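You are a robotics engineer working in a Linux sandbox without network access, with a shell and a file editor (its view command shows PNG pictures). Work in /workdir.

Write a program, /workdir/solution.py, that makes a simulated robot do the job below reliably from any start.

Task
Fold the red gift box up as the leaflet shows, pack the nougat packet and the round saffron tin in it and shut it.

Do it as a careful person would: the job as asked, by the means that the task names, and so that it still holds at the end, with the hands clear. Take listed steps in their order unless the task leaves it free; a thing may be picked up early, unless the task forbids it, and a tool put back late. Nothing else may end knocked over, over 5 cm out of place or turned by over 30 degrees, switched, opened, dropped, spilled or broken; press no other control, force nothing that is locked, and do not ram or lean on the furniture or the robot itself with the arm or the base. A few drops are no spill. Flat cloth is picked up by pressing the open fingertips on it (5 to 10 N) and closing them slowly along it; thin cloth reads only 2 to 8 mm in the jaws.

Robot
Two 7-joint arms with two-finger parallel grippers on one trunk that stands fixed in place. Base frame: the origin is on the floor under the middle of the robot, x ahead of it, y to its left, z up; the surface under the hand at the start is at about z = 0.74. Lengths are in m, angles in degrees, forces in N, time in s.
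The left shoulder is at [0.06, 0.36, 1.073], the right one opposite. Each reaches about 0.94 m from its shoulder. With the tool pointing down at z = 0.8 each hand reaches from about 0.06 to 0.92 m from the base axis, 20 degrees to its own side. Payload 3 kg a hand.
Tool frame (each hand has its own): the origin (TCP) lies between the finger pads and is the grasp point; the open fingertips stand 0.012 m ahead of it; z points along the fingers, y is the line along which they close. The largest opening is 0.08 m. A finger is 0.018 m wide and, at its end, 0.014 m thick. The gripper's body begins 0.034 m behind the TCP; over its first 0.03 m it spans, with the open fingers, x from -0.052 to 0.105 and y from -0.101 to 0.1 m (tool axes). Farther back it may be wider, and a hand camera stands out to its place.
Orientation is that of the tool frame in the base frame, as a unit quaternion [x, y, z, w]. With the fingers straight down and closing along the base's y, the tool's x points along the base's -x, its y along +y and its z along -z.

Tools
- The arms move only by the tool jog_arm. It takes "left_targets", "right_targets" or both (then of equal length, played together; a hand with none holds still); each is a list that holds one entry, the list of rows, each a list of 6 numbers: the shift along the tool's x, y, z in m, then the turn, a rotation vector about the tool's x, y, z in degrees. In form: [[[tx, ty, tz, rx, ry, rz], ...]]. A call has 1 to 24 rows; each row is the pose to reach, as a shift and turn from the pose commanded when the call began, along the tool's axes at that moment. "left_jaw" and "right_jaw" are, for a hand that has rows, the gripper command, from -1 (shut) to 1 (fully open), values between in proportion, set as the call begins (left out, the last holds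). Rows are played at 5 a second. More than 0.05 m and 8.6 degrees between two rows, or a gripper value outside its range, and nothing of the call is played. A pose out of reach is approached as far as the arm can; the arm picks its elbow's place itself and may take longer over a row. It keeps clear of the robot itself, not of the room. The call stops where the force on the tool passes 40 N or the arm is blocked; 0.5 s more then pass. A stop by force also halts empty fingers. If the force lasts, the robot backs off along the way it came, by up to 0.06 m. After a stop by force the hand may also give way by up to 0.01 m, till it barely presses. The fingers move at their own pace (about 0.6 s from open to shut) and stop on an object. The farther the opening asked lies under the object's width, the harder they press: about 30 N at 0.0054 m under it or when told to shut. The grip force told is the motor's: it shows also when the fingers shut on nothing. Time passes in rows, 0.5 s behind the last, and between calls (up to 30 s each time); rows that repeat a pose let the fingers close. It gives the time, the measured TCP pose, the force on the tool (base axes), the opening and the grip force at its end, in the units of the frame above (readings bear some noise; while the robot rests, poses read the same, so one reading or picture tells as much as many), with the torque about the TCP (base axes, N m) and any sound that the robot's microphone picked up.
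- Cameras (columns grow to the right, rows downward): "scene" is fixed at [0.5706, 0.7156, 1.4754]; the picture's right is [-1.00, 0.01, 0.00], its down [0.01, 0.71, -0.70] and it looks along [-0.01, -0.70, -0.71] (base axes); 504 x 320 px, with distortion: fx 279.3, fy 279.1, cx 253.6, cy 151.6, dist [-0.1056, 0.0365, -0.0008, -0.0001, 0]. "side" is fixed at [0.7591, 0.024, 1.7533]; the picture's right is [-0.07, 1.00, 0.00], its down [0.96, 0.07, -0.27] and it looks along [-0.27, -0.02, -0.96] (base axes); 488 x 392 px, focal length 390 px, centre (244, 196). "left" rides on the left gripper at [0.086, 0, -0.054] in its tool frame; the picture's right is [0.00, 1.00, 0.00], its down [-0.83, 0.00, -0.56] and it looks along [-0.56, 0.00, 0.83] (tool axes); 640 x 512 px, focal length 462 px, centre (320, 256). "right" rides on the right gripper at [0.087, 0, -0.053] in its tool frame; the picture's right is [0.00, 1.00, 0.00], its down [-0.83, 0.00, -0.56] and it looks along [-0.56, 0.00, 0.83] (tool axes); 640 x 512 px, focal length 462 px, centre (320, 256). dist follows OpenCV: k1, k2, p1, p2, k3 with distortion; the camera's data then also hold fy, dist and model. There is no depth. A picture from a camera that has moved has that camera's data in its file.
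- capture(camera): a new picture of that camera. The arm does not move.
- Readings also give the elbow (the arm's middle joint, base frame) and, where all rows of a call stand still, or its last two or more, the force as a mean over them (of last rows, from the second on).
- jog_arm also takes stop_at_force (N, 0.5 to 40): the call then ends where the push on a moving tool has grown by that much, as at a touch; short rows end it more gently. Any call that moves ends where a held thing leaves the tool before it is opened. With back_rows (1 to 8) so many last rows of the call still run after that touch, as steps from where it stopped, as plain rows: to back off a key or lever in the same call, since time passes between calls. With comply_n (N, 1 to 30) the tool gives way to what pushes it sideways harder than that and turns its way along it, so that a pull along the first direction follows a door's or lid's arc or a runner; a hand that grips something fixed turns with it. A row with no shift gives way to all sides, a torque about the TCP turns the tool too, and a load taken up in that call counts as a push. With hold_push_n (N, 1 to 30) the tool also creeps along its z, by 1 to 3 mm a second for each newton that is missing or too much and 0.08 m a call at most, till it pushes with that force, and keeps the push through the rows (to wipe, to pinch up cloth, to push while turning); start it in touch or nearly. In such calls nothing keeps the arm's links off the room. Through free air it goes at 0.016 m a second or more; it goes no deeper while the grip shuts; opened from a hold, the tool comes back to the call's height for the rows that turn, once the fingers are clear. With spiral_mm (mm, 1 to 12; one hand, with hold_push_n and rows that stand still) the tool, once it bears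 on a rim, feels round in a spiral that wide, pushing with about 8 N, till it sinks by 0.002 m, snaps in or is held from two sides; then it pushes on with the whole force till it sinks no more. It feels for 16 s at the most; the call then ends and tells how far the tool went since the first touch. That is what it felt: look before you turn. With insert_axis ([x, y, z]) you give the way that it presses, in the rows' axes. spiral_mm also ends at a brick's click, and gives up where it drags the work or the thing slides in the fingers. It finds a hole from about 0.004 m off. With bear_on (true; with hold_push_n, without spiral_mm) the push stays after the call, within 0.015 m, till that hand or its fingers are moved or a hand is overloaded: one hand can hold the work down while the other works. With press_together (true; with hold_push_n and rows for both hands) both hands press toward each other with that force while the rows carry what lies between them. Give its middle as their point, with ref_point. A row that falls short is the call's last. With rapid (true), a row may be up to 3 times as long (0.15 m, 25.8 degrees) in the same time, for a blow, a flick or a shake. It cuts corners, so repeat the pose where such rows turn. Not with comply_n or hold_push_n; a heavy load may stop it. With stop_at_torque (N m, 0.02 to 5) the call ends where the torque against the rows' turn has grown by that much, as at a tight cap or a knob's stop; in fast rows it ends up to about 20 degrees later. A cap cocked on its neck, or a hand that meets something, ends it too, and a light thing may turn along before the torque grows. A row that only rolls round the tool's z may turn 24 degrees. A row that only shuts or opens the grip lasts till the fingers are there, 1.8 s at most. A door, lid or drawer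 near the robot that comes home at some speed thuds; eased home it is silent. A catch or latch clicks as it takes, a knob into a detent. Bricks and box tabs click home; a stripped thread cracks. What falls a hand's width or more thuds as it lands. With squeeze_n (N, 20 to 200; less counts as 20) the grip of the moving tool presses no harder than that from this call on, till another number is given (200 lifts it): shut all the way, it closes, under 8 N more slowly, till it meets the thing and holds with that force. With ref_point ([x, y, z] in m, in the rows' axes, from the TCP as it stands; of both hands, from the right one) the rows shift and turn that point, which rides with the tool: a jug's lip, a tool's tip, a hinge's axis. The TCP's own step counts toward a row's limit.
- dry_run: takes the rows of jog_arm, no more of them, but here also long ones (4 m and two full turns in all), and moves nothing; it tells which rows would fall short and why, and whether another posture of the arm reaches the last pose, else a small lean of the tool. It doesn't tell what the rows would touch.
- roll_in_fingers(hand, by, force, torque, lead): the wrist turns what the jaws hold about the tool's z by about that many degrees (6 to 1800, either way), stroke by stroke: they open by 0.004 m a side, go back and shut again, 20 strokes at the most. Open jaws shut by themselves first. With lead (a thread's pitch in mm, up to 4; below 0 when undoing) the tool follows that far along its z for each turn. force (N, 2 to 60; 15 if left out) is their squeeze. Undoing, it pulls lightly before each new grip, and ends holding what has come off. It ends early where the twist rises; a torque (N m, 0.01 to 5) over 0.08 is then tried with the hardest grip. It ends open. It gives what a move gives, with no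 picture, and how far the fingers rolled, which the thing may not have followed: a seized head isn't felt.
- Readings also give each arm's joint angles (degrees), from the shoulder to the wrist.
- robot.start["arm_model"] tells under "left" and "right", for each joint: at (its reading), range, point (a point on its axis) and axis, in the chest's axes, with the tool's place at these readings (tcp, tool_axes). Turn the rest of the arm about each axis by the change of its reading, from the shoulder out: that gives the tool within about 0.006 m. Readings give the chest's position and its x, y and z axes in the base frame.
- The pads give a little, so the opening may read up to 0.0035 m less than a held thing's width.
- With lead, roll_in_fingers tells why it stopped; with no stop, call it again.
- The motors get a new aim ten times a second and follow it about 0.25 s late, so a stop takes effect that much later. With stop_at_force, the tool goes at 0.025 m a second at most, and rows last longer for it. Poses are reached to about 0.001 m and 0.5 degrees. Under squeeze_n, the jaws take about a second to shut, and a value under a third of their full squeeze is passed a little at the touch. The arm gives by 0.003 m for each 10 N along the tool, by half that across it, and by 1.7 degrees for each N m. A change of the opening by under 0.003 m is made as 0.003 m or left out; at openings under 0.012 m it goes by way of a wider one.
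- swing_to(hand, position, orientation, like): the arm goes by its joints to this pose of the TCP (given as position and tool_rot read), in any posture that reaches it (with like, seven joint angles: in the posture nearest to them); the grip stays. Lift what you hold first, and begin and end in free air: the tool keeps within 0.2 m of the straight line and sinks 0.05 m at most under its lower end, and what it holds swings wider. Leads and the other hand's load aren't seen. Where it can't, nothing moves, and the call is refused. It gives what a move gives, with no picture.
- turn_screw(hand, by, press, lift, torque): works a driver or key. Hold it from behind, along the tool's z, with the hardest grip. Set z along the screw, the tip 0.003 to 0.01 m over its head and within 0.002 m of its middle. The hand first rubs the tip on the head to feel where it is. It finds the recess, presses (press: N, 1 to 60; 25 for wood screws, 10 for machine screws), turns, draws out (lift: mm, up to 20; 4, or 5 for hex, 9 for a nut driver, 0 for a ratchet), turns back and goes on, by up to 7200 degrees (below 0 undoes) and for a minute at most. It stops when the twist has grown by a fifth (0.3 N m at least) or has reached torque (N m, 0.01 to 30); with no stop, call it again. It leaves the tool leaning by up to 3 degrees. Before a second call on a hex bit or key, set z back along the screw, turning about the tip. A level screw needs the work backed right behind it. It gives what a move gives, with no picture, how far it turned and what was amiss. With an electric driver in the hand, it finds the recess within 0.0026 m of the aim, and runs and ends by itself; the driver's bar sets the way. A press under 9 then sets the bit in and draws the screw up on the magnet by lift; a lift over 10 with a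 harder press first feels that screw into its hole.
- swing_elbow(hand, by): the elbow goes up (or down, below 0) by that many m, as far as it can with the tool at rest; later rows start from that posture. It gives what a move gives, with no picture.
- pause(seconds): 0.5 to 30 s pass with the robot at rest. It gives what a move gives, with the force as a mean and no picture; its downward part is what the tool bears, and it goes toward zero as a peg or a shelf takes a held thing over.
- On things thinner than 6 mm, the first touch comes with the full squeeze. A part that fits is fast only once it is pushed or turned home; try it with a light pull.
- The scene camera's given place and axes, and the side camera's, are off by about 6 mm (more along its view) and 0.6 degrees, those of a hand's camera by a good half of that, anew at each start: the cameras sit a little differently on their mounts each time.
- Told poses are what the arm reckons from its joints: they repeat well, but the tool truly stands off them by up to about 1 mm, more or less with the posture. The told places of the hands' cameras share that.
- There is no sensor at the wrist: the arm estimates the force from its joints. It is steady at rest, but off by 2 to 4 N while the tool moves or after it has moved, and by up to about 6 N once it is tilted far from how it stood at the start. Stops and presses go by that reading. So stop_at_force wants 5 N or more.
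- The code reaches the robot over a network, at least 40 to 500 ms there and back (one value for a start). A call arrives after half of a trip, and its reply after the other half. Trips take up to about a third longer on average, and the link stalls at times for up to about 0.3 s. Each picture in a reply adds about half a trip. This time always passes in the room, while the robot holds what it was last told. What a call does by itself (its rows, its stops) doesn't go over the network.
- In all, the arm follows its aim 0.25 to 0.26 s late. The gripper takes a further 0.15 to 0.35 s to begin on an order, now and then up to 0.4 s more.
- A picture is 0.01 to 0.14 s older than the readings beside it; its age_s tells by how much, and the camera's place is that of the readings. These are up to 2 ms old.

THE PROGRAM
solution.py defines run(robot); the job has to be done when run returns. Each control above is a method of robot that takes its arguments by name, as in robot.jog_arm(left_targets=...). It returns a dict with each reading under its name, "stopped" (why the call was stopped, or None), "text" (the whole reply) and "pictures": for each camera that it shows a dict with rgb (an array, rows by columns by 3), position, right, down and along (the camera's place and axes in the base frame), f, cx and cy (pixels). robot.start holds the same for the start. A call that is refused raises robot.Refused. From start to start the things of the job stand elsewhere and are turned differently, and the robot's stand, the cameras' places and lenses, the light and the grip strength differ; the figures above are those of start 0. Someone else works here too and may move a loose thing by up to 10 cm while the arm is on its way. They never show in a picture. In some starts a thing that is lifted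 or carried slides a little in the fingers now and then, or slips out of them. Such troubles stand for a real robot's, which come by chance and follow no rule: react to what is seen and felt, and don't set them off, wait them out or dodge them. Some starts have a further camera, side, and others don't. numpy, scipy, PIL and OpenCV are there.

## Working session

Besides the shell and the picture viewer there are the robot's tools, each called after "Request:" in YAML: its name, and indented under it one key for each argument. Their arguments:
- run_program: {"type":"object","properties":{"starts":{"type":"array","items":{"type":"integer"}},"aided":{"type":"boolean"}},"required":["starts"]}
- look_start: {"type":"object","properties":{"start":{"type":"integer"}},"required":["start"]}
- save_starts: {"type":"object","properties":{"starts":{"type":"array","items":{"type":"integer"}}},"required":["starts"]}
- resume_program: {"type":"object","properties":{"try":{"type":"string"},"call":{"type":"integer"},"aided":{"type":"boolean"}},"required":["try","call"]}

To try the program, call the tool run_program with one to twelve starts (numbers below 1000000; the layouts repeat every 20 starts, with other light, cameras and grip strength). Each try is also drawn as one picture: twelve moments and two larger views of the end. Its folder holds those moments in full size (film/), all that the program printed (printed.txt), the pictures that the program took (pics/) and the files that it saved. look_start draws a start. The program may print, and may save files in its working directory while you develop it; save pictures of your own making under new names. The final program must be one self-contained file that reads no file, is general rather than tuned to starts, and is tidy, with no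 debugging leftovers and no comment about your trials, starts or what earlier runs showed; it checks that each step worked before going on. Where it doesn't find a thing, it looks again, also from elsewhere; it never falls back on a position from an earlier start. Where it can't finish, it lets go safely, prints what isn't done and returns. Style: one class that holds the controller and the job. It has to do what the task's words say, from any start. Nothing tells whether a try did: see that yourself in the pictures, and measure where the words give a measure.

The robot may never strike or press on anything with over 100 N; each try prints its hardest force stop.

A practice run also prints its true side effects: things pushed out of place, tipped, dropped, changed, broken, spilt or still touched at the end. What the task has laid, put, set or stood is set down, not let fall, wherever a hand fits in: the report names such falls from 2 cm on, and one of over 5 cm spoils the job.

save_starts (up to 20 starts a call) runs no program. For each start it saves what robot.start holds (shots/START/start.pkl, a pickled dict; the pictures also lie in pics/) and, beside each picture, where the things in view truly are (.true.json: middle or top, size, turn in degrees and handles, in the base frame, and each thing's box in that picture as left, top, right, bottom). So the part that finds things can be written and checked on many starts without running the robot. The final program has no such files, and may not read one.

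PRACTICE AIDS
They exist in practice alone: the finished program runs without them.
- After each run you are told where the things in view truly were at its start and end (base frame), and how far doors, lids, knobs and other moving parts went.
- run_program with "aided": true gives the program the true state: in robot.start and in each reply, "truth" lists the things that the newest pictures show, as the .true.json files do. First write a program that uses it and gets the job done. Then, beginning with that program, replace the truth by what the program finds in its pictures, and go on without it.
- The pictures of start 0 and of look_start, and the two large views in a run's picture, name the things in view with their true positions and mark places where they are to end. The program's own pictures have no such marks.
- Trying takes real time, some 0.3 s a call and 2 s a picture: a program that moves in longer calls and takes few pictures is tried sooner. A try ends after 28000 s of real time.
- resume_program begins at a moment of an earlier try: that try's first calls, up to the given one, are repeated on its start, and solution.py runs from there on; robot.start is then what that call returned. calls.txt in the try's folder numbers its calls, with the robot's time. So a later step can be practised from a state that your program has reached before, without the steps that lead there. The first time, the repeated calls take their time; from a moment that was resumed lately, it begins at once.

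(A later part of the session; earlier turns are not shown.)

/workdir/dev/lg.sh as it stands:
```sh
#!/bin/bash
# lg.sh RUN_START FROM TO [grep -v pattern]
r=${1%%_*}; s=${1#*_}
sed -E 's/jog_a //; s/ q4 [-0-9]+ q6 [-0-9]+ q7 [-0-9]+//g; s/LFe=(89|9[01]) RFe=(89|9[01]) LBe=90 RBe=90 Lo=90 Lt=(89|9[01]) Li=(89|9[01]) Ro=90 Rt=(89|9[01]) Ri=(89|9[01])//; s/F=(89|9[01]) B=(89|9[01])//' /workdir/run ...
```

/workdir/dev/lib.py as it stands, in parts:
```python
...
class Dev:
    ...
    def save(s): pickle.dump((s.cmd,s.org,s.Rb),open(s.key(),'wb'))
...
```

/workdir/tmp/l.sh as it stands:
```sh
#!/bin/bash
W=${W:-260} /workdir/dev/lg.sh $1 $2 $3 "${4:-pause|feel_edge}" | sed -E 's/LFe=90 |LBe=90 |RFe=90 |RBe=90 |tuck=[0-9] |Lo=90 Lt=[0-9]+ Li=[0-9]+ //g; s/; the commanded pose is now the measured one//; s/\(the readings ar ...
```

```bash
cd /workdir; W=210 tmp/l.sh 107_209 415 484 "pause|feel_edge"
```

```text
#415 locate_box:1033 right match 0.75 fit 67 [500.8 214.9 -92. ] [+1 +0 -0] F=9
#416 packed:1052 r p[0 -24 142] F[0 -1 -1] w51 [+5 +12 +8] lid=-7 tuck=61 Ro=90 Rt=94 Ri=85 nou[-20 1 12] rou[346 -103 18]
#418 packed:1053 right spot 0.23 [507.3 236.1 189. ] [-4.3 -1.1]
#419 find_gift:976 r p[405 -17 330] F[-1 -1 -2] w68 [+5 +12 +8] tuck=60 Ro=90 Rt=94 Ri=85 nou[-20 1 12] rou[346 -103 18]
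#421 find_gift:977 right spot 0.12 [385.2 -126. 180. ] [0.8 -1. ]
#422 take_gift:999 r p[344 -105 120] F[0 0 1] w68
#424 sight_gift:988 right spot 0.52 [385.5 -127.1 180. ] [0.5 0.1]
#425 take_gift:1003 r p[346 -105 62] F[-2 -1 0] w68
#427 sight_gift:988 right spot 0.54 [385.8 -126.8 180. ] [0.2 -0.2]
#428 take_gift:1005 r p[345 -104 58] F[-1 -1 0] w68
#429 take_gift:1006 r p[345 -104 30] F[-1 -1 1] w68
#430 take_gift:1007 r p[345 -104 30] F[-1 -1 0] w50
#431 take_gift:1008 r p[345 -104 65] F[0 -1 -2] w50 [+5 +12 +8] tuck=60 Ro=90 Rt=94 Ri=85 nou[-20 1 12] rou[346 -102 53]
#432 put_gift:1021 r p[28 -4 60] F[-1 -2 1] w50 [+6 +13 +8] lid=-6 tuck=60 Ro=90 Rt=94 Ri=85 nou[-20 2 12] rou[29 -2 47]tilt3
#433 put_gift:1024 r p[28 -4 44] F[-1 -1 0] w50 >> stopped in row 1 (right hand): the force on the tool changed by as much as was asked; the commanded pose now lies on the row's line, as far along as the tool g
#434 put_gift:1025 r p[28 -4 44] F[-1 -1 0] w55 [+6 +22 +11] tuck=60 Ro=90 Rt=94 Ri=85 nou[-20 12 12] rou[31 -2 21]tilt26
#435 put_gift:1026 r p[29 -4 88] F[0 -1 -3] w55 [+6 +22 +11] tuck=68 Ro=90 Rt=94 Ri=85 nou[-20 12 12] rou[31 -2 21]tilt26
#436 locate_box:1032 r p[105 -84 147] F[-2 0 1] w55
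#438 locate_box:1033 right match 0.74 fit 63 [523.6 209.4 -80.8] [+1 -1 -0] F=9
#439 return_box:1043 r p[200 -60 213] F[-2 -1 0] w55 [+1 -1 -0] tuck=68 Ro=90 Rt=94 Ri=85 nou[-26 -7 12] rou[21 -29 21]tilt26
#440 rise:317 l p[-185 -75 271] F[1 -1 0] w28
#441 return_box:1045 l p[-170 -70 270] F[-1 -1 2] w28
#442 pinch_front:670 l p[-45 -64 50] F[0 0 2] w40 [+14 +1 -3] tuck=68 Ro=90 Rt=94 Ri=85 nou[-15 -4 12] rou[31 -29 21]tilt26
#443 pinch_front:672 l p[-45 -57 50] F[1 -2 2] w16
#444 pinch_front:673 l p[-45 -57 50] F[1 -1 2] w8 [+13 -1 -2] tuck=68 Ro=90 Rt=94 Ri=85 nou[-17 -5 12] rou[31 -30 21]tilt25
#445 pinch_front:674 l p[-45 -57 50] F[0 -2 2] w2 [+11 -1 -0] tuck=68 Ro=90 Rt=94 Ri=85 nou[-17 -6 12] rou[32 -31 21]tilt25
#446 pinch_front:675 l p[-45 -57 50] F[0 -2 8] w2 [+11 -1 -0] tuck=68 Ro=90 Rt=94 Ri=85 nou[-17 -6 12] rou[32 -30 21]tilt25
#447 slide:688 l p[-59 -82 50] F[1 1 2] w2 r p[181 -124 212] F[-2 0 0] w55 [+6 -36 -9] tuck=68 Ro=90 Rt=94 Ri=85 nou[-23 -36 12] rou[23 -68 21]tilt24
#448 slide_by_front:695 l p[-44 -57 50] F[2 -1 8] w2 [+12 -1 +0] tuck=68 Ro=90 Rt=94 Ri=85 nou[-16 -6 12] rou[34 -30 21]tilt24
#449 release_front:680 l p[-170 -70 130] F[3 2 2] w28 [+13 +2 -2] tuck=60 Ro=90 Rt=94 Ri=85 nou[-15 -2 12] rou[34 -28 21]tilt24
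#450 packed:1052 r p[0 -24 142] F[1 -2 1] w55 [+13 +2 -2] tuck=76 Ro=90 Rt=94 Ri=85 nou[-15 -2 12] rou[34 -28 21]tilt24
#452 packed:1053 right spot 0.27 [455.9 179.4 180. ] [6.1 -4.4]
#453 pinch_front:670 r p[45 -64 50] F[0 -3 0] w40 [-16 +3 +6] tuck=76 Ro=90 Rt=94 Ri=85 nou[-40 -3 12] rou[14 -21 11]
#454 pinch_front:672 r p[46 -57 50] F[0 -2 0] w19 [-15 +2 +6] tuck=76 Ro=90 Rt=94 Ri=85 nou[-40 -4 12] rou[14 -23 11]
#455 pinch_front:673 r p[46 -57 50] F[-1 -2 -1] w8 [-14 -1 +4] tuck=76 Ro=90 Rt=94 Ri=85 nou[-39 -7 12] rou[14 -26 11]
#456 pinch_front:674 r p[46 -57 50] F[-1 -2 -1] w2 [-11 +0 +0] tuck=76 Ro=90 Rt=94 Ri=85 nou[-37 -7 12] rou[15 -26 11]
#457 pinch_front:675 r p[46 -57 50] F[0 -2 4] w2
#458 fold_wing:1107 l p[-240 -19 157] F[2 1 2] w48
#459 swing set_elbow:294 l p[-239 -20 157] F[2 0 2] w48
#460 fold_wing:1109 l p[-129 108 121] F[3 0 2] w48
#461 fold_wing:1110 l p[-72 54 122] F[-3 -2 3] w48 [-9 +2 -1] lid=-4 tuck=69 Ro=90 Rt=94 Ri=85 Lw=132 nou[-35 -5 13] rou[16 -25 11]
#462 fold_wing:1113 l p[-70 40 122] F[-2 0 2] w32 [-10 +1 -1] tuck=71 Ro=90 Rt=94 Ri=85 Lw=138 nou[-36 -6 12] rou[16 -25 11]
#463 fold_wing:1113 l p[-69 45 122] F[-2 -1 2] w22 [-10 +1 +0] tuck=73 Ro=90 Rt=94 Ri=86 Lw=150 nou[-36 -6 12] rou[15 -26 11]
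#464 fold_wing:1113 l p[-69 51 121] F[0 0 1] w10 [-10 +0 +0] tuck=72 Ro=90 Rt=94 Ri=86 Lw=167 nou[-36 -6 12] rou[15 -26 11]
#466 fold_wing:1115 l p[-114 46 131] F[3 0 2] w40 [-10 +0 +0] tuck=72 Ro=90 Rt=94 Ri=86 Lw=98 nou[-36 -7 12] rou[15 -26 11]
#467 fold_wing:1116 l p[-180 20 178] F[3 0 0] w40 [-11 +0 +0] tuck=72 Ro=90 Rt=94 Ri=86 Lw=98 nou[-37 -7 12] rou[15 -26 11]
#468 wing_folded:1119 l p[-152 -41 252] F[1 1 1] w40 [-11 +0 +0] tuck=72 Ro=90 Rt=94 Ri=86 Lw=98 nou[-37 -7 12] rou[14 -26 11]
#470 bare:454 left shows card 0.00 mat 1.00 edge 0.00
#471 hold_rim:650 l p[-149 -30 138] F[1 0 3] w29 [-11 +0 +0] tuck=72 Ro=90 Rt=94 Ri=86 Lw=98 nou[-37 -7 12] rou[15 -26 11]
#472 hold_rim:652 l p[-86 -30 89] F[0 0 2] w29 [-11 +0 +0] tuck=72 Ro=90 Rt=94 Ri=86 Lw=98 nou[-37 -7 12] rou[14 -26 11]
#473 press:301 l p[-88 -31 76] F[0 0 5] w29 [-11 +0 +0] tuck=72 Ro=90 Rt=94 Ri=86 Lw=98 nou[-37 -7 12] rou[15 -26 11]
#474 press:301 l p[-88 -31 74] F[1 0 20] w29
#475 hold_rim:652 l p[-90 -30 89] F[1 -1 0] w29 [-11 +0 +0] tuck=72 Ro=90 Rt=94 Ri=86 Lw=98 nou[-37 -7 12] rou[14 -26 11]
#476 press:301 l p[-90 -30 76] F[2 0 6] w29
#477 press:301 l p[-90 -30 75] F[1 -1 20] w29
#478 hold_rim:652 l p[-84 -30 90] F[2 1 2] w29
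#479 press:301 l p[-84 -30 77] F[0 0 7] w29
#480 press:301 l p[-84 -30 74] F[1 1 22] w29 TROUBLE fold_wings the hand finds no hold on a side wall
#481 clear_hands:1259 l p[-84 -30 76] F[1 0 3] w59 [-12 -1 +0] tuck=72 Ro=90 Rt=94 Ri=86 Lw=98 nou[-37 -8 12] rou[14 -27 11]
#482 rise:317 l p[-84 -31 251] F[2 0 1] w59 [-11 +0 +0] tuck=65 Ro=90 Rt=94 Ri=86 Lw=98 nou[-37 -7 12] rou[15 -26 11]
#483 clear_hands:1259 r p[45 -57 50] F[0 -2 0] w32
#484 rise:317 r p[45 -57 250] F[0 -2 0] w32 [-14 +8 +6] tuck=54 Ro=90 Rt=94 Ri=86 Lw=98 nou[-40 -1 12] rou[13 -15 11]
```

```bash
cd /workdir; W=190 tmp/l.sh 107_209 120 135; echo ...; W=190 tmp/l.sh 107_209 305 326
```

```text
#120 lift_edge:736 r p[27 -117 48] F[0 -10 4] w0 [+0 +2 +0] F=35
#121 lift_edge:738 r p[27 -137 13] F[-2 -1 2] w0 [+0 +2 +0] F=14
#122 lift_edge:741 r p[26 -129 13] F[-2 -3 1] w0
#123 lift_edge:743 r p[27 -93 59] F[-3 -4 1] w0 [+0 +2 +0] F=67
#125 bare:454 right shows card 0.00 mat 0.86 edge 0.14
#126 fold_front_wall:758 r p[27 -77 53] F[-3 -1 -1] w0 >> stopped in row 22 (right hand): LIMIT at 40 N ; the commanded
#127 fold_front_wall:758 l p[0 43 16] F[-2 3 26] w60 [+0 +14 +0] F=65
#128 fold_front_wall:758 r p[27 -32 34] F[-1 -3 6] w0 [+0 +14 +0] F=136
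#130 fold_front_wall:761 r p[27 -106 121] F[-4 -1 -1] w0 [+0 +14 +0] F=80
#131 raise_back_wall:786 l p[-15 303 111] F[-1 0 0] w0
#132 hold_panel:640 r p[173 0 23] F[-1 -1 0] w76
#133 press:301 r p[173 0 16] F[-2 -5 11] w76
#134 press:301 r p[173 1 16] F[-3 -8 19] w76
#135 press:301 r p[173 2 16] F[-3 -8 22] w76 [+0 +15 +0] F=80
...
#305 fold_side_wall:939 l p[-84 -4 78] F[0 1 3] w52 [+0 +2 +0] F=90 B=74 lid=13 tuck=60 LFe=92 RFe=92 RBe=88 Lo=85 Lt=12 Li=89
#306 fold_side_wall:943 l p[-62 -3 68] F[-1 2 2] w52 [+0 +2 +0] F=90 B=69 lid=14 tuck=60 LFe=92 RFe=92 RBe=88 Lo=90 Lt=11 Li=95
#307 fold_side_wall:943 l p[-66 -3 53] F[1 0 12] w43 [+0 +2 +0] F=90 B=70 lid=14 tuck=60 LFe=93 RFe=92 LBe=91 RBe=88 Lo=90 Lt=12 Li=113
#308 fold_side_wall:943 l p[-67 -3 46] F[8 -1 22] w38 [+0 +2 +0] F=90 B=70 lid=14 tuck=60 LFe=92 RFe=92 RBe=88 Lo=90 Lt=18 Li=115
#309 fold_side_wall:943 l p[-71 -2 40] F[11 0 24] w33 [+0 +2 +0] F=90 B=70 lid=14 tuck=60 LFe=98 RFe=92 RBe=88 Lo=91 Lt=27 Li=116
#310 fold_side_wall:943 l p[-76 -3 36] F[10 0 12] w26 [-2 +2 +0] F=90 B=71 lid=14 tuck=60 LFe=95 RFe=92 RBe=88 Lo=90 Lt=33 Li=120
#311 fold_side_wall:945 l p[-82 -3 33] F[6 1 8] w14 [-2 +2 +0] F=90 B=71 lid=14 tuck=60 LFe=92 RFe=92 RBe=88 Lo=90 Lt=40 Li=127
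#312 click_tabs:914 l p[-84 -3 33] F[1 0 8] w7 [-1 +2 +0] F=90 B=71 lid=14 tuck=60 RFe=92 RBe=88 Lo=90 Lt=48 Li=129
#313 click_tabs:914 l p[-84 -3 33] F[1 -3 22] w8 [-1 +2 +0] F=90 B=72 lid=14 tuck=60 RFe=92 RBe=88 Lo=90 Lt=45 Li=131
#314 click_tabs:914 l p[-84 -3 33] F[-1 -4 24] w8 [-1 +2 +0] F=90 B=72 lid=14 tuck=60 RFe=92 RBe=88 Lo=90 Lt=44 Li=131
#315 click_tabs:914 l p[-83 -3 33] F[-2 1 4] w6 >> stopped in row 3 (left hand): LIMIT at 40 N ; the commanded pose is 
#316 click_tabs:914 r p[48 -54 50] F[2 -3 4] w2 [-1 +2 +0] F=90 B=73 lid=14 tuck=60 RFe=92 RBe=88 Lo=90 Lt=47 Li=128
#317 click_tabs:914 l p[-82 -2 33] F[-1 1 2] w9 >> stopped in row 4 (left hand): LIMIT at 40 N ; the commanded pose is 
#318 click_tabs:914 r p[48 -54 50] F[3 -4 4] w2 [+0 +3 +0] F=90 B=74 lid=14 tuck=60 RFe=92 RBe=88 Lo=90 Lt=48 Li=128
#319 click_tabs:914 l p[-83 -1 33] F[-1 1 5] w8 [+0 +3 +0] F=90 B=75 lid=14 tuck=60 RFe=92 RBe=88 Lo=90 Lt=48 Li=127
#320 click_tabs:914 l p[-84 -1 32] F[-3 0 7] w7 [+0 +3 +0] F=90 B=75 lid=14 tuck=60 RFe=92 RBe=88 Lo=90 Lt=50 Li=128
#321 click_tabs:914 l p[-84 -1 32] F[-8 -5 29] w6 [+0 +3 +0] F=90 B=76 lid=14 tuck=60 RFe=92 RBe=88 Lo=90 Lt=52 Li=126
#322 click_tabs:914 l p[-78 -1 33] F[3 -4 28] w18 [+0 +3 +0] F=90 B=78 lid=14 tuck=60 RFe=92 LBe=89 RBe=88 Lo=90 Lt=44 Li=120
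#323 click_tabs:914 l p[-78 -1 33] F[5 -4 28] w18 [+0 +3 +0] F=89 B=79 lid=14 tuck=60 RFe=92 LBe=89 RBe=88 Lo=90 Lt=46 Li=117
#324 click_tabs:914 l p[-80 -1 33] F[3 -3 26] w16 [+0 +3 +0] F=89 B=80 lid=14 tuck=60 RFe=92 LBe=89 RBe=88 Lo=90 Lt=50 Li=117
#325 click_tabs:914 l p[-83 -2 32] F[-2 1 5] w10 [-1 +3 +0] F=90 B=81 lid=14 tuck=60 RFe=92 RBe=88 Lo=90 Lt=53 Li=122
#326 click_tabs:914 l p[-84 -2 32] F[-4 0 5] w6 [-1 +3 +0] F=90 B=81 lid=14 tuck=60 RFe=92 RBe=88 Lo=90 Lt=55 Li=125
```

```bash
cd /workdir; W=170 tmp/l.sh 107_209 390 416 "pause|feel_edge"; echo; W=150 tmp/l.sh 107_209 136 200 "pause|feel_edge|press:|lift_edge" | cut -c1-150 | head -40
```

```text
#391 find_gift:977 right spot 0.22 [477.6 -159.6 246. ] [0.4 -0.4]
#392 find_gift:976 r p[400 -20 330] F[-2 -1 -2] w68
#394 find_gift:977 right spot 0.12 [385.2 -126. 180. ] [0.8 -1. ]
#395 find_gift:976 r p[400 -20 330] F[-2 -1 -2] w68
#397 find_gift:977 right spot 0.22 [477.6 -159.6 246. ] [0.4 -0.4]
#398 take_gift:999 r p[379 -17 120] F[-1 -2 0] w68
#400 sight_gift:988 right spot 0.27 [477.2 -159.3 246. ] [0.8 -0.7]
#401 take_gift:1003 r p[379 -17 62] F[-1 0 0] w68
#403 sight_gift:988 right spot 0.27 [477.5 -158.3 246. ] [0.5 -1.7]
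#404 take_gift:1005 r p[378 -17 58] F[0 0 1] w68
#405 take_gift:1006 r p[378 -17 30] F[-2 -1 2] w68
#406 take_gift:1007 r p[378 -17 30] F[-1 -2 2] w47 [-6 +6 -5] tuck=53 Ro=90 Rt=94 Ri=85 nou[370 -13 19] rou[337 -104 18]
#407 take_gift:1008 r p[378 -17 65] F[-1 0 -2] w47 [-6 +6 -5] tuck=53 Ro=90 Rt=94 Ri=85 nou[370 -13 54] rou[337 -104 18]
#408 put_gift:1021 r p[-30 -6 71] F[0 -2 2] w47 [-6 +6 -5 tilt1] tuck=53 Ro=90 Rt=94 Ri=85 nou[-31 4 60]tilt6 rou[337 -104 1
#409 put_gift:1021 r p[-30 -6 49] F[1 -3 1] w47 [-6 +6 -5] tuck=53 Ro=90 Rt=94 Ri=85 nou[-31 4 38]tilt6 rou[337 -104 18]
#410 put_gift:1024 r p[-30 -5 28] F[0 -2 0] w47 [-4 +10 -2] tuck=53 Ro=90 Rt=94 Ri=85 nou[-31 5 17]tilt6 rou[337 -104 18]
#411 put_gift:1025 r p[-30 -6 28] F[0 -3 1] w51 [-4 +11 -2] tuck=53 Ro=90 Rt=94 Ri=85 nou[-31 5 12] rou[337 -104 18]
#412 put_gift:1026 r p[-30 -6 87] F[-1 -1 0] w51 [-4 +11 -2] lid=-3 tuck=61 Ro=90 Rt=94 Ri=85 nou[-31 5 12] rou[337 -104 18]
#413 locate_box:1032 r p[105 -85 147] F[-2 -1 -2] w51
#415 locate_box:1033 right match 0.75 fit 67 [500.8 214.9 -92. ] [+1 +0 -0] F=9
#416 packed:1052 r p[0 -24 142] F[0 -1 -1] w51 [+5 +12 +8] lid=-7 tuck=61 Ro=90 Rt=94 Ri=85 nou[-20 1 12] rou[346 -103 18]

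#136 take_tuck:778 l p[-15 302 112] F[-1 0 0] w0
#138 refit:443 left
#139 refit:443 right fit 76 [438. 256.9 -42. ] [+1 +0 -0] F=8
#141 feel_mat:311 l p[-14 306 12] F[-1 -3 7] w0
#154 bare:454 left shows card 1.00 mat 0.00 edge 0.00
#157 feel_mat:311 l p[-15 308 12] F[-2 -3 8] w0
#178 bare:454 left shows card 0.00 mat 1.00 edge 0.00
#179 take_tuck:781 l p[-15 297 73] F[-1 0 1] w0 [+4 -8 +3] F=80 tuck=42
#180 take_tuck:782 l p[-15 226 41] F[1 1 1] w34 [+4 -8 +3] F=80 tuck=62
#181 take_tuck:784 l p[-13 224 42] F[4 -3 1] w2 [+3 -5 +2] F=80 tuck=87
#182 raise_back_wall:790 l p[-14 -39 184] F[8 0 6] w2 [+2 -6 +2 tilt3] F=80 B=102 lid=31 tuck=-44 Ro=-14 Rt=4 Ri=6
#183 raise_back_wall:790 l p[-15 61 210] F[2 -2 4] w2 [+0 +3 -0 tilt2] F=80 B=75 lid=23 tuck=-8 Ro=-8 Ri=3
#184 raise_back_wall:790 l p[-15 76 210] F[1 -1 4] w2 [+0 +3 -0 tilt2] F=80 B=69 lid=24 tuck=-3 Ro=-8 Ri=4
#185 raise_back_wall:793 l p[-15 76 274] F[-1 0 -1] w40 [+0 +3 -0] F=80 B=70 lid=13
#186 crease_back_wall:802 l p[10 102 54] F[1 -2 2] w29
#187 crease_back_wall:804 l p[10 26 40] F[-1 8 13] w29 [+0 +1 -0] F=78 B=148 lid=10 LBe=-8 RBe=-8
#189 crease_back_wall:806 l p[-1 190 280] F[-1 -1 1] w29 [+0 +1 -0] F=72 B=94 lid=11 LBe=-28 RBe=-12
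#191 bare:454 left shows card 0.00 mat 0.98 edge 0.14
#192 crease_back_wall:810 l p[-31 -71 280] F[0 0 2] w29
#193 swing set_elbow:294 l p[-30 -70 280] F[-1 0 3] w29
#194 turn_for_ears:818 l p[-30 -63 50] F[-2 1 0] w40 [+0 +3 -0] F=72 B=69 lid=11 LBe=-9 RBe=-9
#195 turn_for_ears:819 l p[-30 -57 50] F[-1 -1 0] w40
#196 turn_for_ears:820 l p[-29 -57 51] F[2 3 4] w2 [+1 +1 -0] F=89 B=70 lid=15 LBe=-9 RBe=-9
#197 stop_pressing:659 r p[204 -17 120] F[-1 0 -2] w76 [-0 -1 -0] F=90 B=70 lid=15 LBe=-9 RBe=-9
#198 slide:688 l p[14 70 51] F[-1 -2 1] w2 r p[213 -59 120] F[-1 -2 0] w76 [+75 +90 -43] F=90 B=70 lid=15 LBe=-9 RBe=-9
#199 hold_panel:640 r p[173 -1 23] F[0 -3 0] w76 [+1 -1 +0] F=90 B=70 lid=15 LBe=-9 RBe=-9
```

```bash
cd /workdir; ls runs/107_start209/pics | tail -30 | tr '\n' ' '; python - <<'E'
from PIL import Image
import glob
d='runs/107_start209/pics/'
fs=[f for f in sorted(glob.glob(d+'*_right.png')) if int(f.split('/')[-1][:3])>=412]
print(fs)
sel=[fs[0],fs[1],fs[-2],fs[-1]]
W=Image.new('RGB',(1280,1024))
for i,f in enumerate(sel): W.paste(Image.open(f),((i%2)*640,(i//2)*512))
W.save('tmp/a.png'); print(sel)
E
```

```text
395_right.json 395_right.png 414_right.json 414_right.png 438_right.json 438_right.png 441_right.json 441_right.png 444_right.json 444_right.png 447_right.json 447_right.png 450_right.json 450_right.png 463_right.json 463_right.png 466_right.json 466_right.png 469_right.json 469_right.png 472_right.json 472_right.png 475_right.json 475_right.png 487_right.json 487_right.png 501_right.json 501_right.png 520_left.json 520_left.png ['runs/107_start209/pics/414_right.png', 'runs/107_start209/pics/438_right.png', 'runs/107_start209/pics/441_right.png', 'runs/107_start209/pics/444_right.png', 'runs/107_start209/pics/447_right.png', 'runs/107_start209/pics/450_right.png',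 'runs/107_start209/pics/463_right.png', 'runs/107_start209/pics/466_right.png', 'runs/107_start209/pics/469_right.png', 'runs/107_start209/pics/472_right.png', 'runs/107_start209/pics/475_right.png', 'runs/107_start209/pics/487_right.png', 'runs/107_start209/pics/501_right.png']
['runs/107_start209/pics/414_right.png', 'runs/107_start209/pics/438_right.png', 'runs/107_start209/pics/487_right.png', 'runs/107_start209/pics/501_right.png']
```

```bash
cd /workdir; for f in runs/10[017]_*/log.txt; do echo -n "$(echo $f | cut -d/ -f2) "; grep -E "^== .*(raise_back|crease_back|turn_for|fold_ears 1|straighten|fold_right_wall|saffron)" $f | python3 -c "
import sys,re
o=[]
for l in sys.stdin:
    d=dict(re.findall(r'(\w+)=(-?\d+)',l)); o.append('%s/%s/%s'%(d.get('B',0),d.get('lid',0),d.get('tuck',0)))
print(' '.join(x.ljust(10) for x in o), re.findall(r'\[.*?\]',l)[:1])"; done; grep -n -A1 "straighten_walls" runs/107_start209/log.txt | cut -c1-150 | grep -v "^--"
```

```text
100_start10 69/0/3     89/0/3     88/0/3     74/0/3     90/0/3     89/0/3     89/0/3     ['[+1 -1 +0]']
100_start14 69/0/4     89/0/3     88/0/3     75/0/3     90/0/3     89/0/3     89/0/3     ['[+1 -0 -0]']
100_start16 69/0/0     90/0/0     89/0/0     72/0/0     92/0/0     90/0/0     90/0/0     ['[+2 -1 +0]']
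100_start17 69/0/4     90/0/4     89/0/4     72/0/4     91/0/3     90/0/3     90/0/3     ['[+1 -2 -0]']
100_start3 69/0/0     90/0/0     86/0/0     70/0/0     91/0/0     89/0/0     89/0/0     ['[+1 -1 -0]']
100_start5 69/0/3     89/0/3     88/0/3     74/0/3     90/0/3     89/0/3     89/0/3     ['[+2 -2 +0]']
100_start8 69/0/0     90/0/0     89/0/0     74/0/0     91/0/0     89/0/0     89/0/0     ['[+1 -2 +1]']
100_start9 69/0/4     89/0/3     87/0/3     73/0/3     90/0/3     89/0/3     89/0/3     ['[+2 -1 +0]']
101_start100 68/0/0     89/0/0     88/0/0     72/0/0     90/0/0     89/0/0     89/0/0     ['[+1 -1 +0]']
101_start101 69/0/3     89/0/3     88/0/3     73/0/3     91/0/3     89/0/3     89/0/3     ['[+0 -1 +0]']
101_start102 69/0/4     90/0/3     89/0/3     74/0/3     91/3/3     89/0/3     89/0/3     ['[+2 -1 -0]']
101_start104 69/0/4     90/0/4     89/0/4     74/0/4     91/0/4     89/0/4     89/0/4     ['[+0 -1 -0]']
101_start105 69/0/3     89/0/3     88/0/3     74/0/3     90/0/3     89/0/3     89/0/3     ['[+1 -1 -0]']
101_start107 69/4/0     91/3/0     89/3/0     73/3/0     92/4/0     89/0/0     89/0/0     ['[+1 -0 +0]']
101_start111 69/0/3     89/0/3     88/0/3     76/0/3     90/0/3     89/0/3     89/0/3     ['[+1 -1 +0]']
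101_start112 69/0/3     89/0/3     88/0/3     73/0/3     90/0/3     89/0/3     89/0/3     ['[+1 -0 +0]']
101_start113 69/0/3     89/0/3     88/0/3     73/0/3     90/0/3     ['[+1 +0 +0]']
101_start115 69/0/4     89/0/3     88/0/3     73/0/3     90/0/3     89/0/3     89/0/3     ['[+1 -1 -0]']
101_start118 69/0/4     89/0/4     88/0/4     74/0/4     90/0/4     ['[-0 +1 -0]']
101_start119 69/0/4     90/0/3     88/0/3     73/0/3     91/0/3     89/0/3     89/0/3     ['[+2 -1 -0]']
107_start208 69/0/4     90/0/3     88/0/3     74/0/3     91/0/3     89/0/3     89/0/3     ['[+1 +0 +0]']
107_start209 70/13/0    94/11/0    70/15/63   73/12/60   78/13/60   89/9/38    90/0/76    ['[+13 +2 -2]']
107_start210 69/0/4     89/0/3     88/0/3     73/0/3     90/0/3     90/0/3     90/0/3     ['[+2 -1 +0]']
107_start211 69/0/4     90/0/4     89/0/4     74/0/4     91/0/4     90/0/4     90/0/4     ['[+1 -1 -0]']
107_start212 69/0/3     89/0/3     88/0/3     75/0/3     90/0/3     89/0/3     89/0/3     ['[+1 -1 +0]']
107_start214 69/0/3     89/0/3     88/0/3     74/0/3     90/0/3     89/0/3     89/0/3     ['[+1 -1 +0]']
107_start215 69/0/3     89/0/3     88/0/3     73/0/3     90/0/3     89/0/3     89/0/3     ['[+1 -0 -0]']
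107_start216 69/0/3     89/0/3     88/0/3     73/0/3     90/0/3     89/0/3     89/0/3     ['[+2 -0 +0]']
107_start217 69/0/3     89/0/3     88/0/3     73/0/3     90/0/3     89/0/3     89/0/3     ['[+1 -2 +0]']
107_start219 69/0/4     90/0/3     88/0/3     72/0/3     91/0/3     89/0/3     89/0/3     ['[+1 -1 +0]']
107_start233 69/3/3     90/0/3     89/0/3     73/0/3     92/3/3     90/0/3     90/0/0     ['[+1 +0 -1]']
107_start242 69/0/3     90/0/3     88/0/3     74/0/3     91/0/3     89/0/3     89/0/3     ['[+2 -1 -0]']
367:#258 jog_a straighten_walls:888 | l p[-150  -70  121] F[0 1 2] w12 q4 152 q6 30 q7 25
368-#259 pause refit:443
372:#262 jog_a straighten_walls:890 | l p[ -40 -116   49] F[ 0 -1  3] w1 q4 153 q6 20 q7 56
373-      [-0 +0 +0] F=68 B=73 lid=12 tuck=60 LFe=92 RFe=92 LBe=90 RBe=88 
374:#263 jog_a straighten_walls:891 | l p[-40 -70  48] F[ 1 -2  1] w1 q4 146 q6 25 q7 52
375-      [-0 +0 +0] F=87 B=73 lid=12 tuck=60 LFe=92 RFe=92 LBe=90 RBe=88 
376:#264 jog_a straighten_walls:892 | l p[-40 -83  49] F[2 0 0] w1 q4 148 q6 24 q7 54
377-      [-0 +0 +0] F=81 B=73 lid=12 tuck=60 LFe=92 RFe=92 LBe=90 RBe=88 
378:#265 jog_a straighten_walls:893 | l p[-39 195 191] F[0 0 0] w1 q4 92 q6 63 q7 30
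379:#266 jog_a straighten_walls:894 | l p[-39  40 206] F[0 1 1] w1 q4 128 q6 49 q7 32
380-      [-0 +0 +0] F=81 B=78 lid=13 tuck=60 LFe=92 RFe=92 LBe=90 RBe=88 
381:#267 jog_a straighten_walls:895 | l p[-40 100 206] F[ 0 -1  1] w1 q4 115 q6 55 q7 32
382:#268 jog_a straighten_walls:896 | l p[-230  -20  140] F[-1  1  1] w1 q4 140 q6 38 q7 15
383:== 268 t464 straighten_walls [-0 +0 +0] F=81 B=78 lid=13 tuck=60 LFe=92 RFe=92 LBe=90 RBe=88 
384-#269 jog_a stop_pressing:659 | r p[203   0 122] F[ 0 -3 -1] w76 q4 105 q6 43 q7 -29
```

```bash
cd /workdir; W=170 tmp/l.sh 107_209 139 185 "pause|feel_edge:70"; echo; W=170 tmp/l.sh 107_208 120 160 "pause|feel_edge:70" | grep -E "lift_edge|take_tuck|raise_back|press|felt"
```

```text
#139 refit:443 right fit 76 [438. 256.9 -42. ] [+1 +0 -0] F=8
#141 feel_mat:311 l p[-14 306 12] F[-1 -3 7] w0
#149 lift_edge:736 l p[-18 284 42] F[-5 6 2] w0 [+3 -5 +2 tilt1] F=80 tuck=30
#150 lift_edge:738 l p[-15 304 13] F[0 3 2] w0 [+3 -5 +2] F=80 tuck=11
#151 lift_edge:741 l p[-14 295 12] F[0 3 1] w0
#152 lift_edge:743 l p[-15 245 58] F[-1 3 0] w0 [+4 -4 +2] F=80 tuck=11
#154 bare:454 left shows card 1.00 mat 0.00 edge 0.00
#155 lift_edge:747 l p[-15 308 77] F[0 -2 0] w0
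#157 feel_mat:311 l p[-15 308 12] F[-2 -3 8] w0
#173 lift_edge:736 l p[-17 278 41] F[-2 4 0] w0 [+4 -6 +2] F=80 tuck=39
#174 lift_edge:738 l p[-15 298 13] F[-1 -1 1] w0 [+4 -6 +2] F=80 tuck=18
#175 lift_edge:741 l p[-15 291 13] F[-2 4 1] w0
#176 lift_edge:743 l p[-15 240 58] F[2 3 2] w0 [+4 -8 +3] F=80 tuck=82
#178 bare:454 left shows card 0.00 mat 1.00 edge 0.00
#179 take_tuck:781 l p[-15 297 73] F[-1 0 1] w0 [+4 -8 +3] F=80 tuck=42
#180 take_tuck:782 l p[-15 226 41] F[1 1 1] w34 [+4 -8 +3] F=80 tuck=62
#181 take_tuck:784 l p[-13 224 42] F[4 -3 1] w2 [+3 -5 +2] F=80 tuck=87
#182 raise_back_wall:790 l p[-14 -39 184] F[8 0 6] w2 [+2 -6 +2 tilt3] F=80 B=102 lid=31 tuck=-44 Ro=-14 Rt=4 Ri=6
#183 raise_back_wall:790 l p[-15 61 210] F[2 -2 4] w2 [+0 +3 -0 tilt2] F=80 B=75 lid=23 tuck=-8 Ro=-8 Ri=3
#184 raise_back_wall:790 l p[-15 76 210] F[1 -1 4] w2 [+0 +3 -0 tilt2] F=80 B=69 lid=24 tuck=-3 Ro=-8 Ri=4
#185 raise_back_wall:793 l p[-15 76 274] F[-1 0 -1] w40 [+0 +3 -0] F=80 B=70 lid=13

#120 lift_edge:736 r p[28 -118 48] F[1 -10 3] w0 [+1 +2 +0] F=35
#121 lift_edge:738 r p[27 -137 13] F[-1 -1 -1] w0 [+1 +2 +0] F=14
#122 lift_edge:741 r p[27 -129 13] F[-1 2 -3] w0
#123 lift_edge:743 r p[27 -94 59] F[0 -3 -1] w0 [+1 +2 +0] F=67
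#130 raise_back_wall:786 l p[-15 304 112] F[-1 0 1] w0
#133 press:301 r p[173 1 16] F[0 -2 11] w76 [+0 +2 +0] F=87 LFe=-9 RFe=-9
#134 press:301 r p[173 1 16] F[-1 -6 19] w76
#135 take_tuck:778 l p[-16 303 113] F[-1 0 0] w0
#148 lift_edge:736 l p[-18 286 45] F[-4 8 3] w0 [+3 -1 +1] F=87 tuck=34 LFe=-9 RFe=-9
#149 lift_edge:738 l p[-15 305 14] F[1 0 1] w0 [+3 -1 +1] F=87 tuck=14 LFe=-9 RFe=-9
#150 lift_edge:741 l p[-15 296 14] F[1 0 0] w0
#151 lift_edge:743 l p[-15 246 59] F[1 2 0] w0 [+3 -1 +1] F=87 tuck=84 LFe=-9 RFe=-9
#154 take_tuck:781 l p[-15 297 74] F[0 0 0] w0 [+3 -1 +1] F=87 tuck=43 LFe=-9 RFe=-9
#155 take_tuck:782 l p[-15 226 42] F[0 1 0] w34 [+3 -1 +1] F=87 tuck=68 LFe=-9 RFe=-9
#156 take_tuck:784 l p[-15 226 43] F[1 4 0] w2 [+3 -1 +1] F=87 tuck=88 LFe=-9 RFe=-9
#157 raise_back_wall:790 l p[-14 -38 183] F[3 1 1] w2 [+3 -1 +1 tilt1] F=87 B=119 lid=6 tuck=-34 LFe=-9 RFe=-9 Ro=-4
#158 raise_back_wall:790 l p[-15 62 211] F[1 0 2] w2 [+3 +0 +1 tilt1] F=87 B=87 LFe=-9 RFe=-9 Ro=-3
#159 raise_back_wall:790 l p[-15 77 210] F[0 0 1] w2 [+3 +0 +1 tilt1] F=87 B=82 LFe=-9 RFe=-9 Ro=-3
#160 raise_back_wall:793 l p[-15 78 275] F[-1 1 -1] w40 [+3 +0 +1] F=87 B=69 LFe=-9 RFe=-9
```

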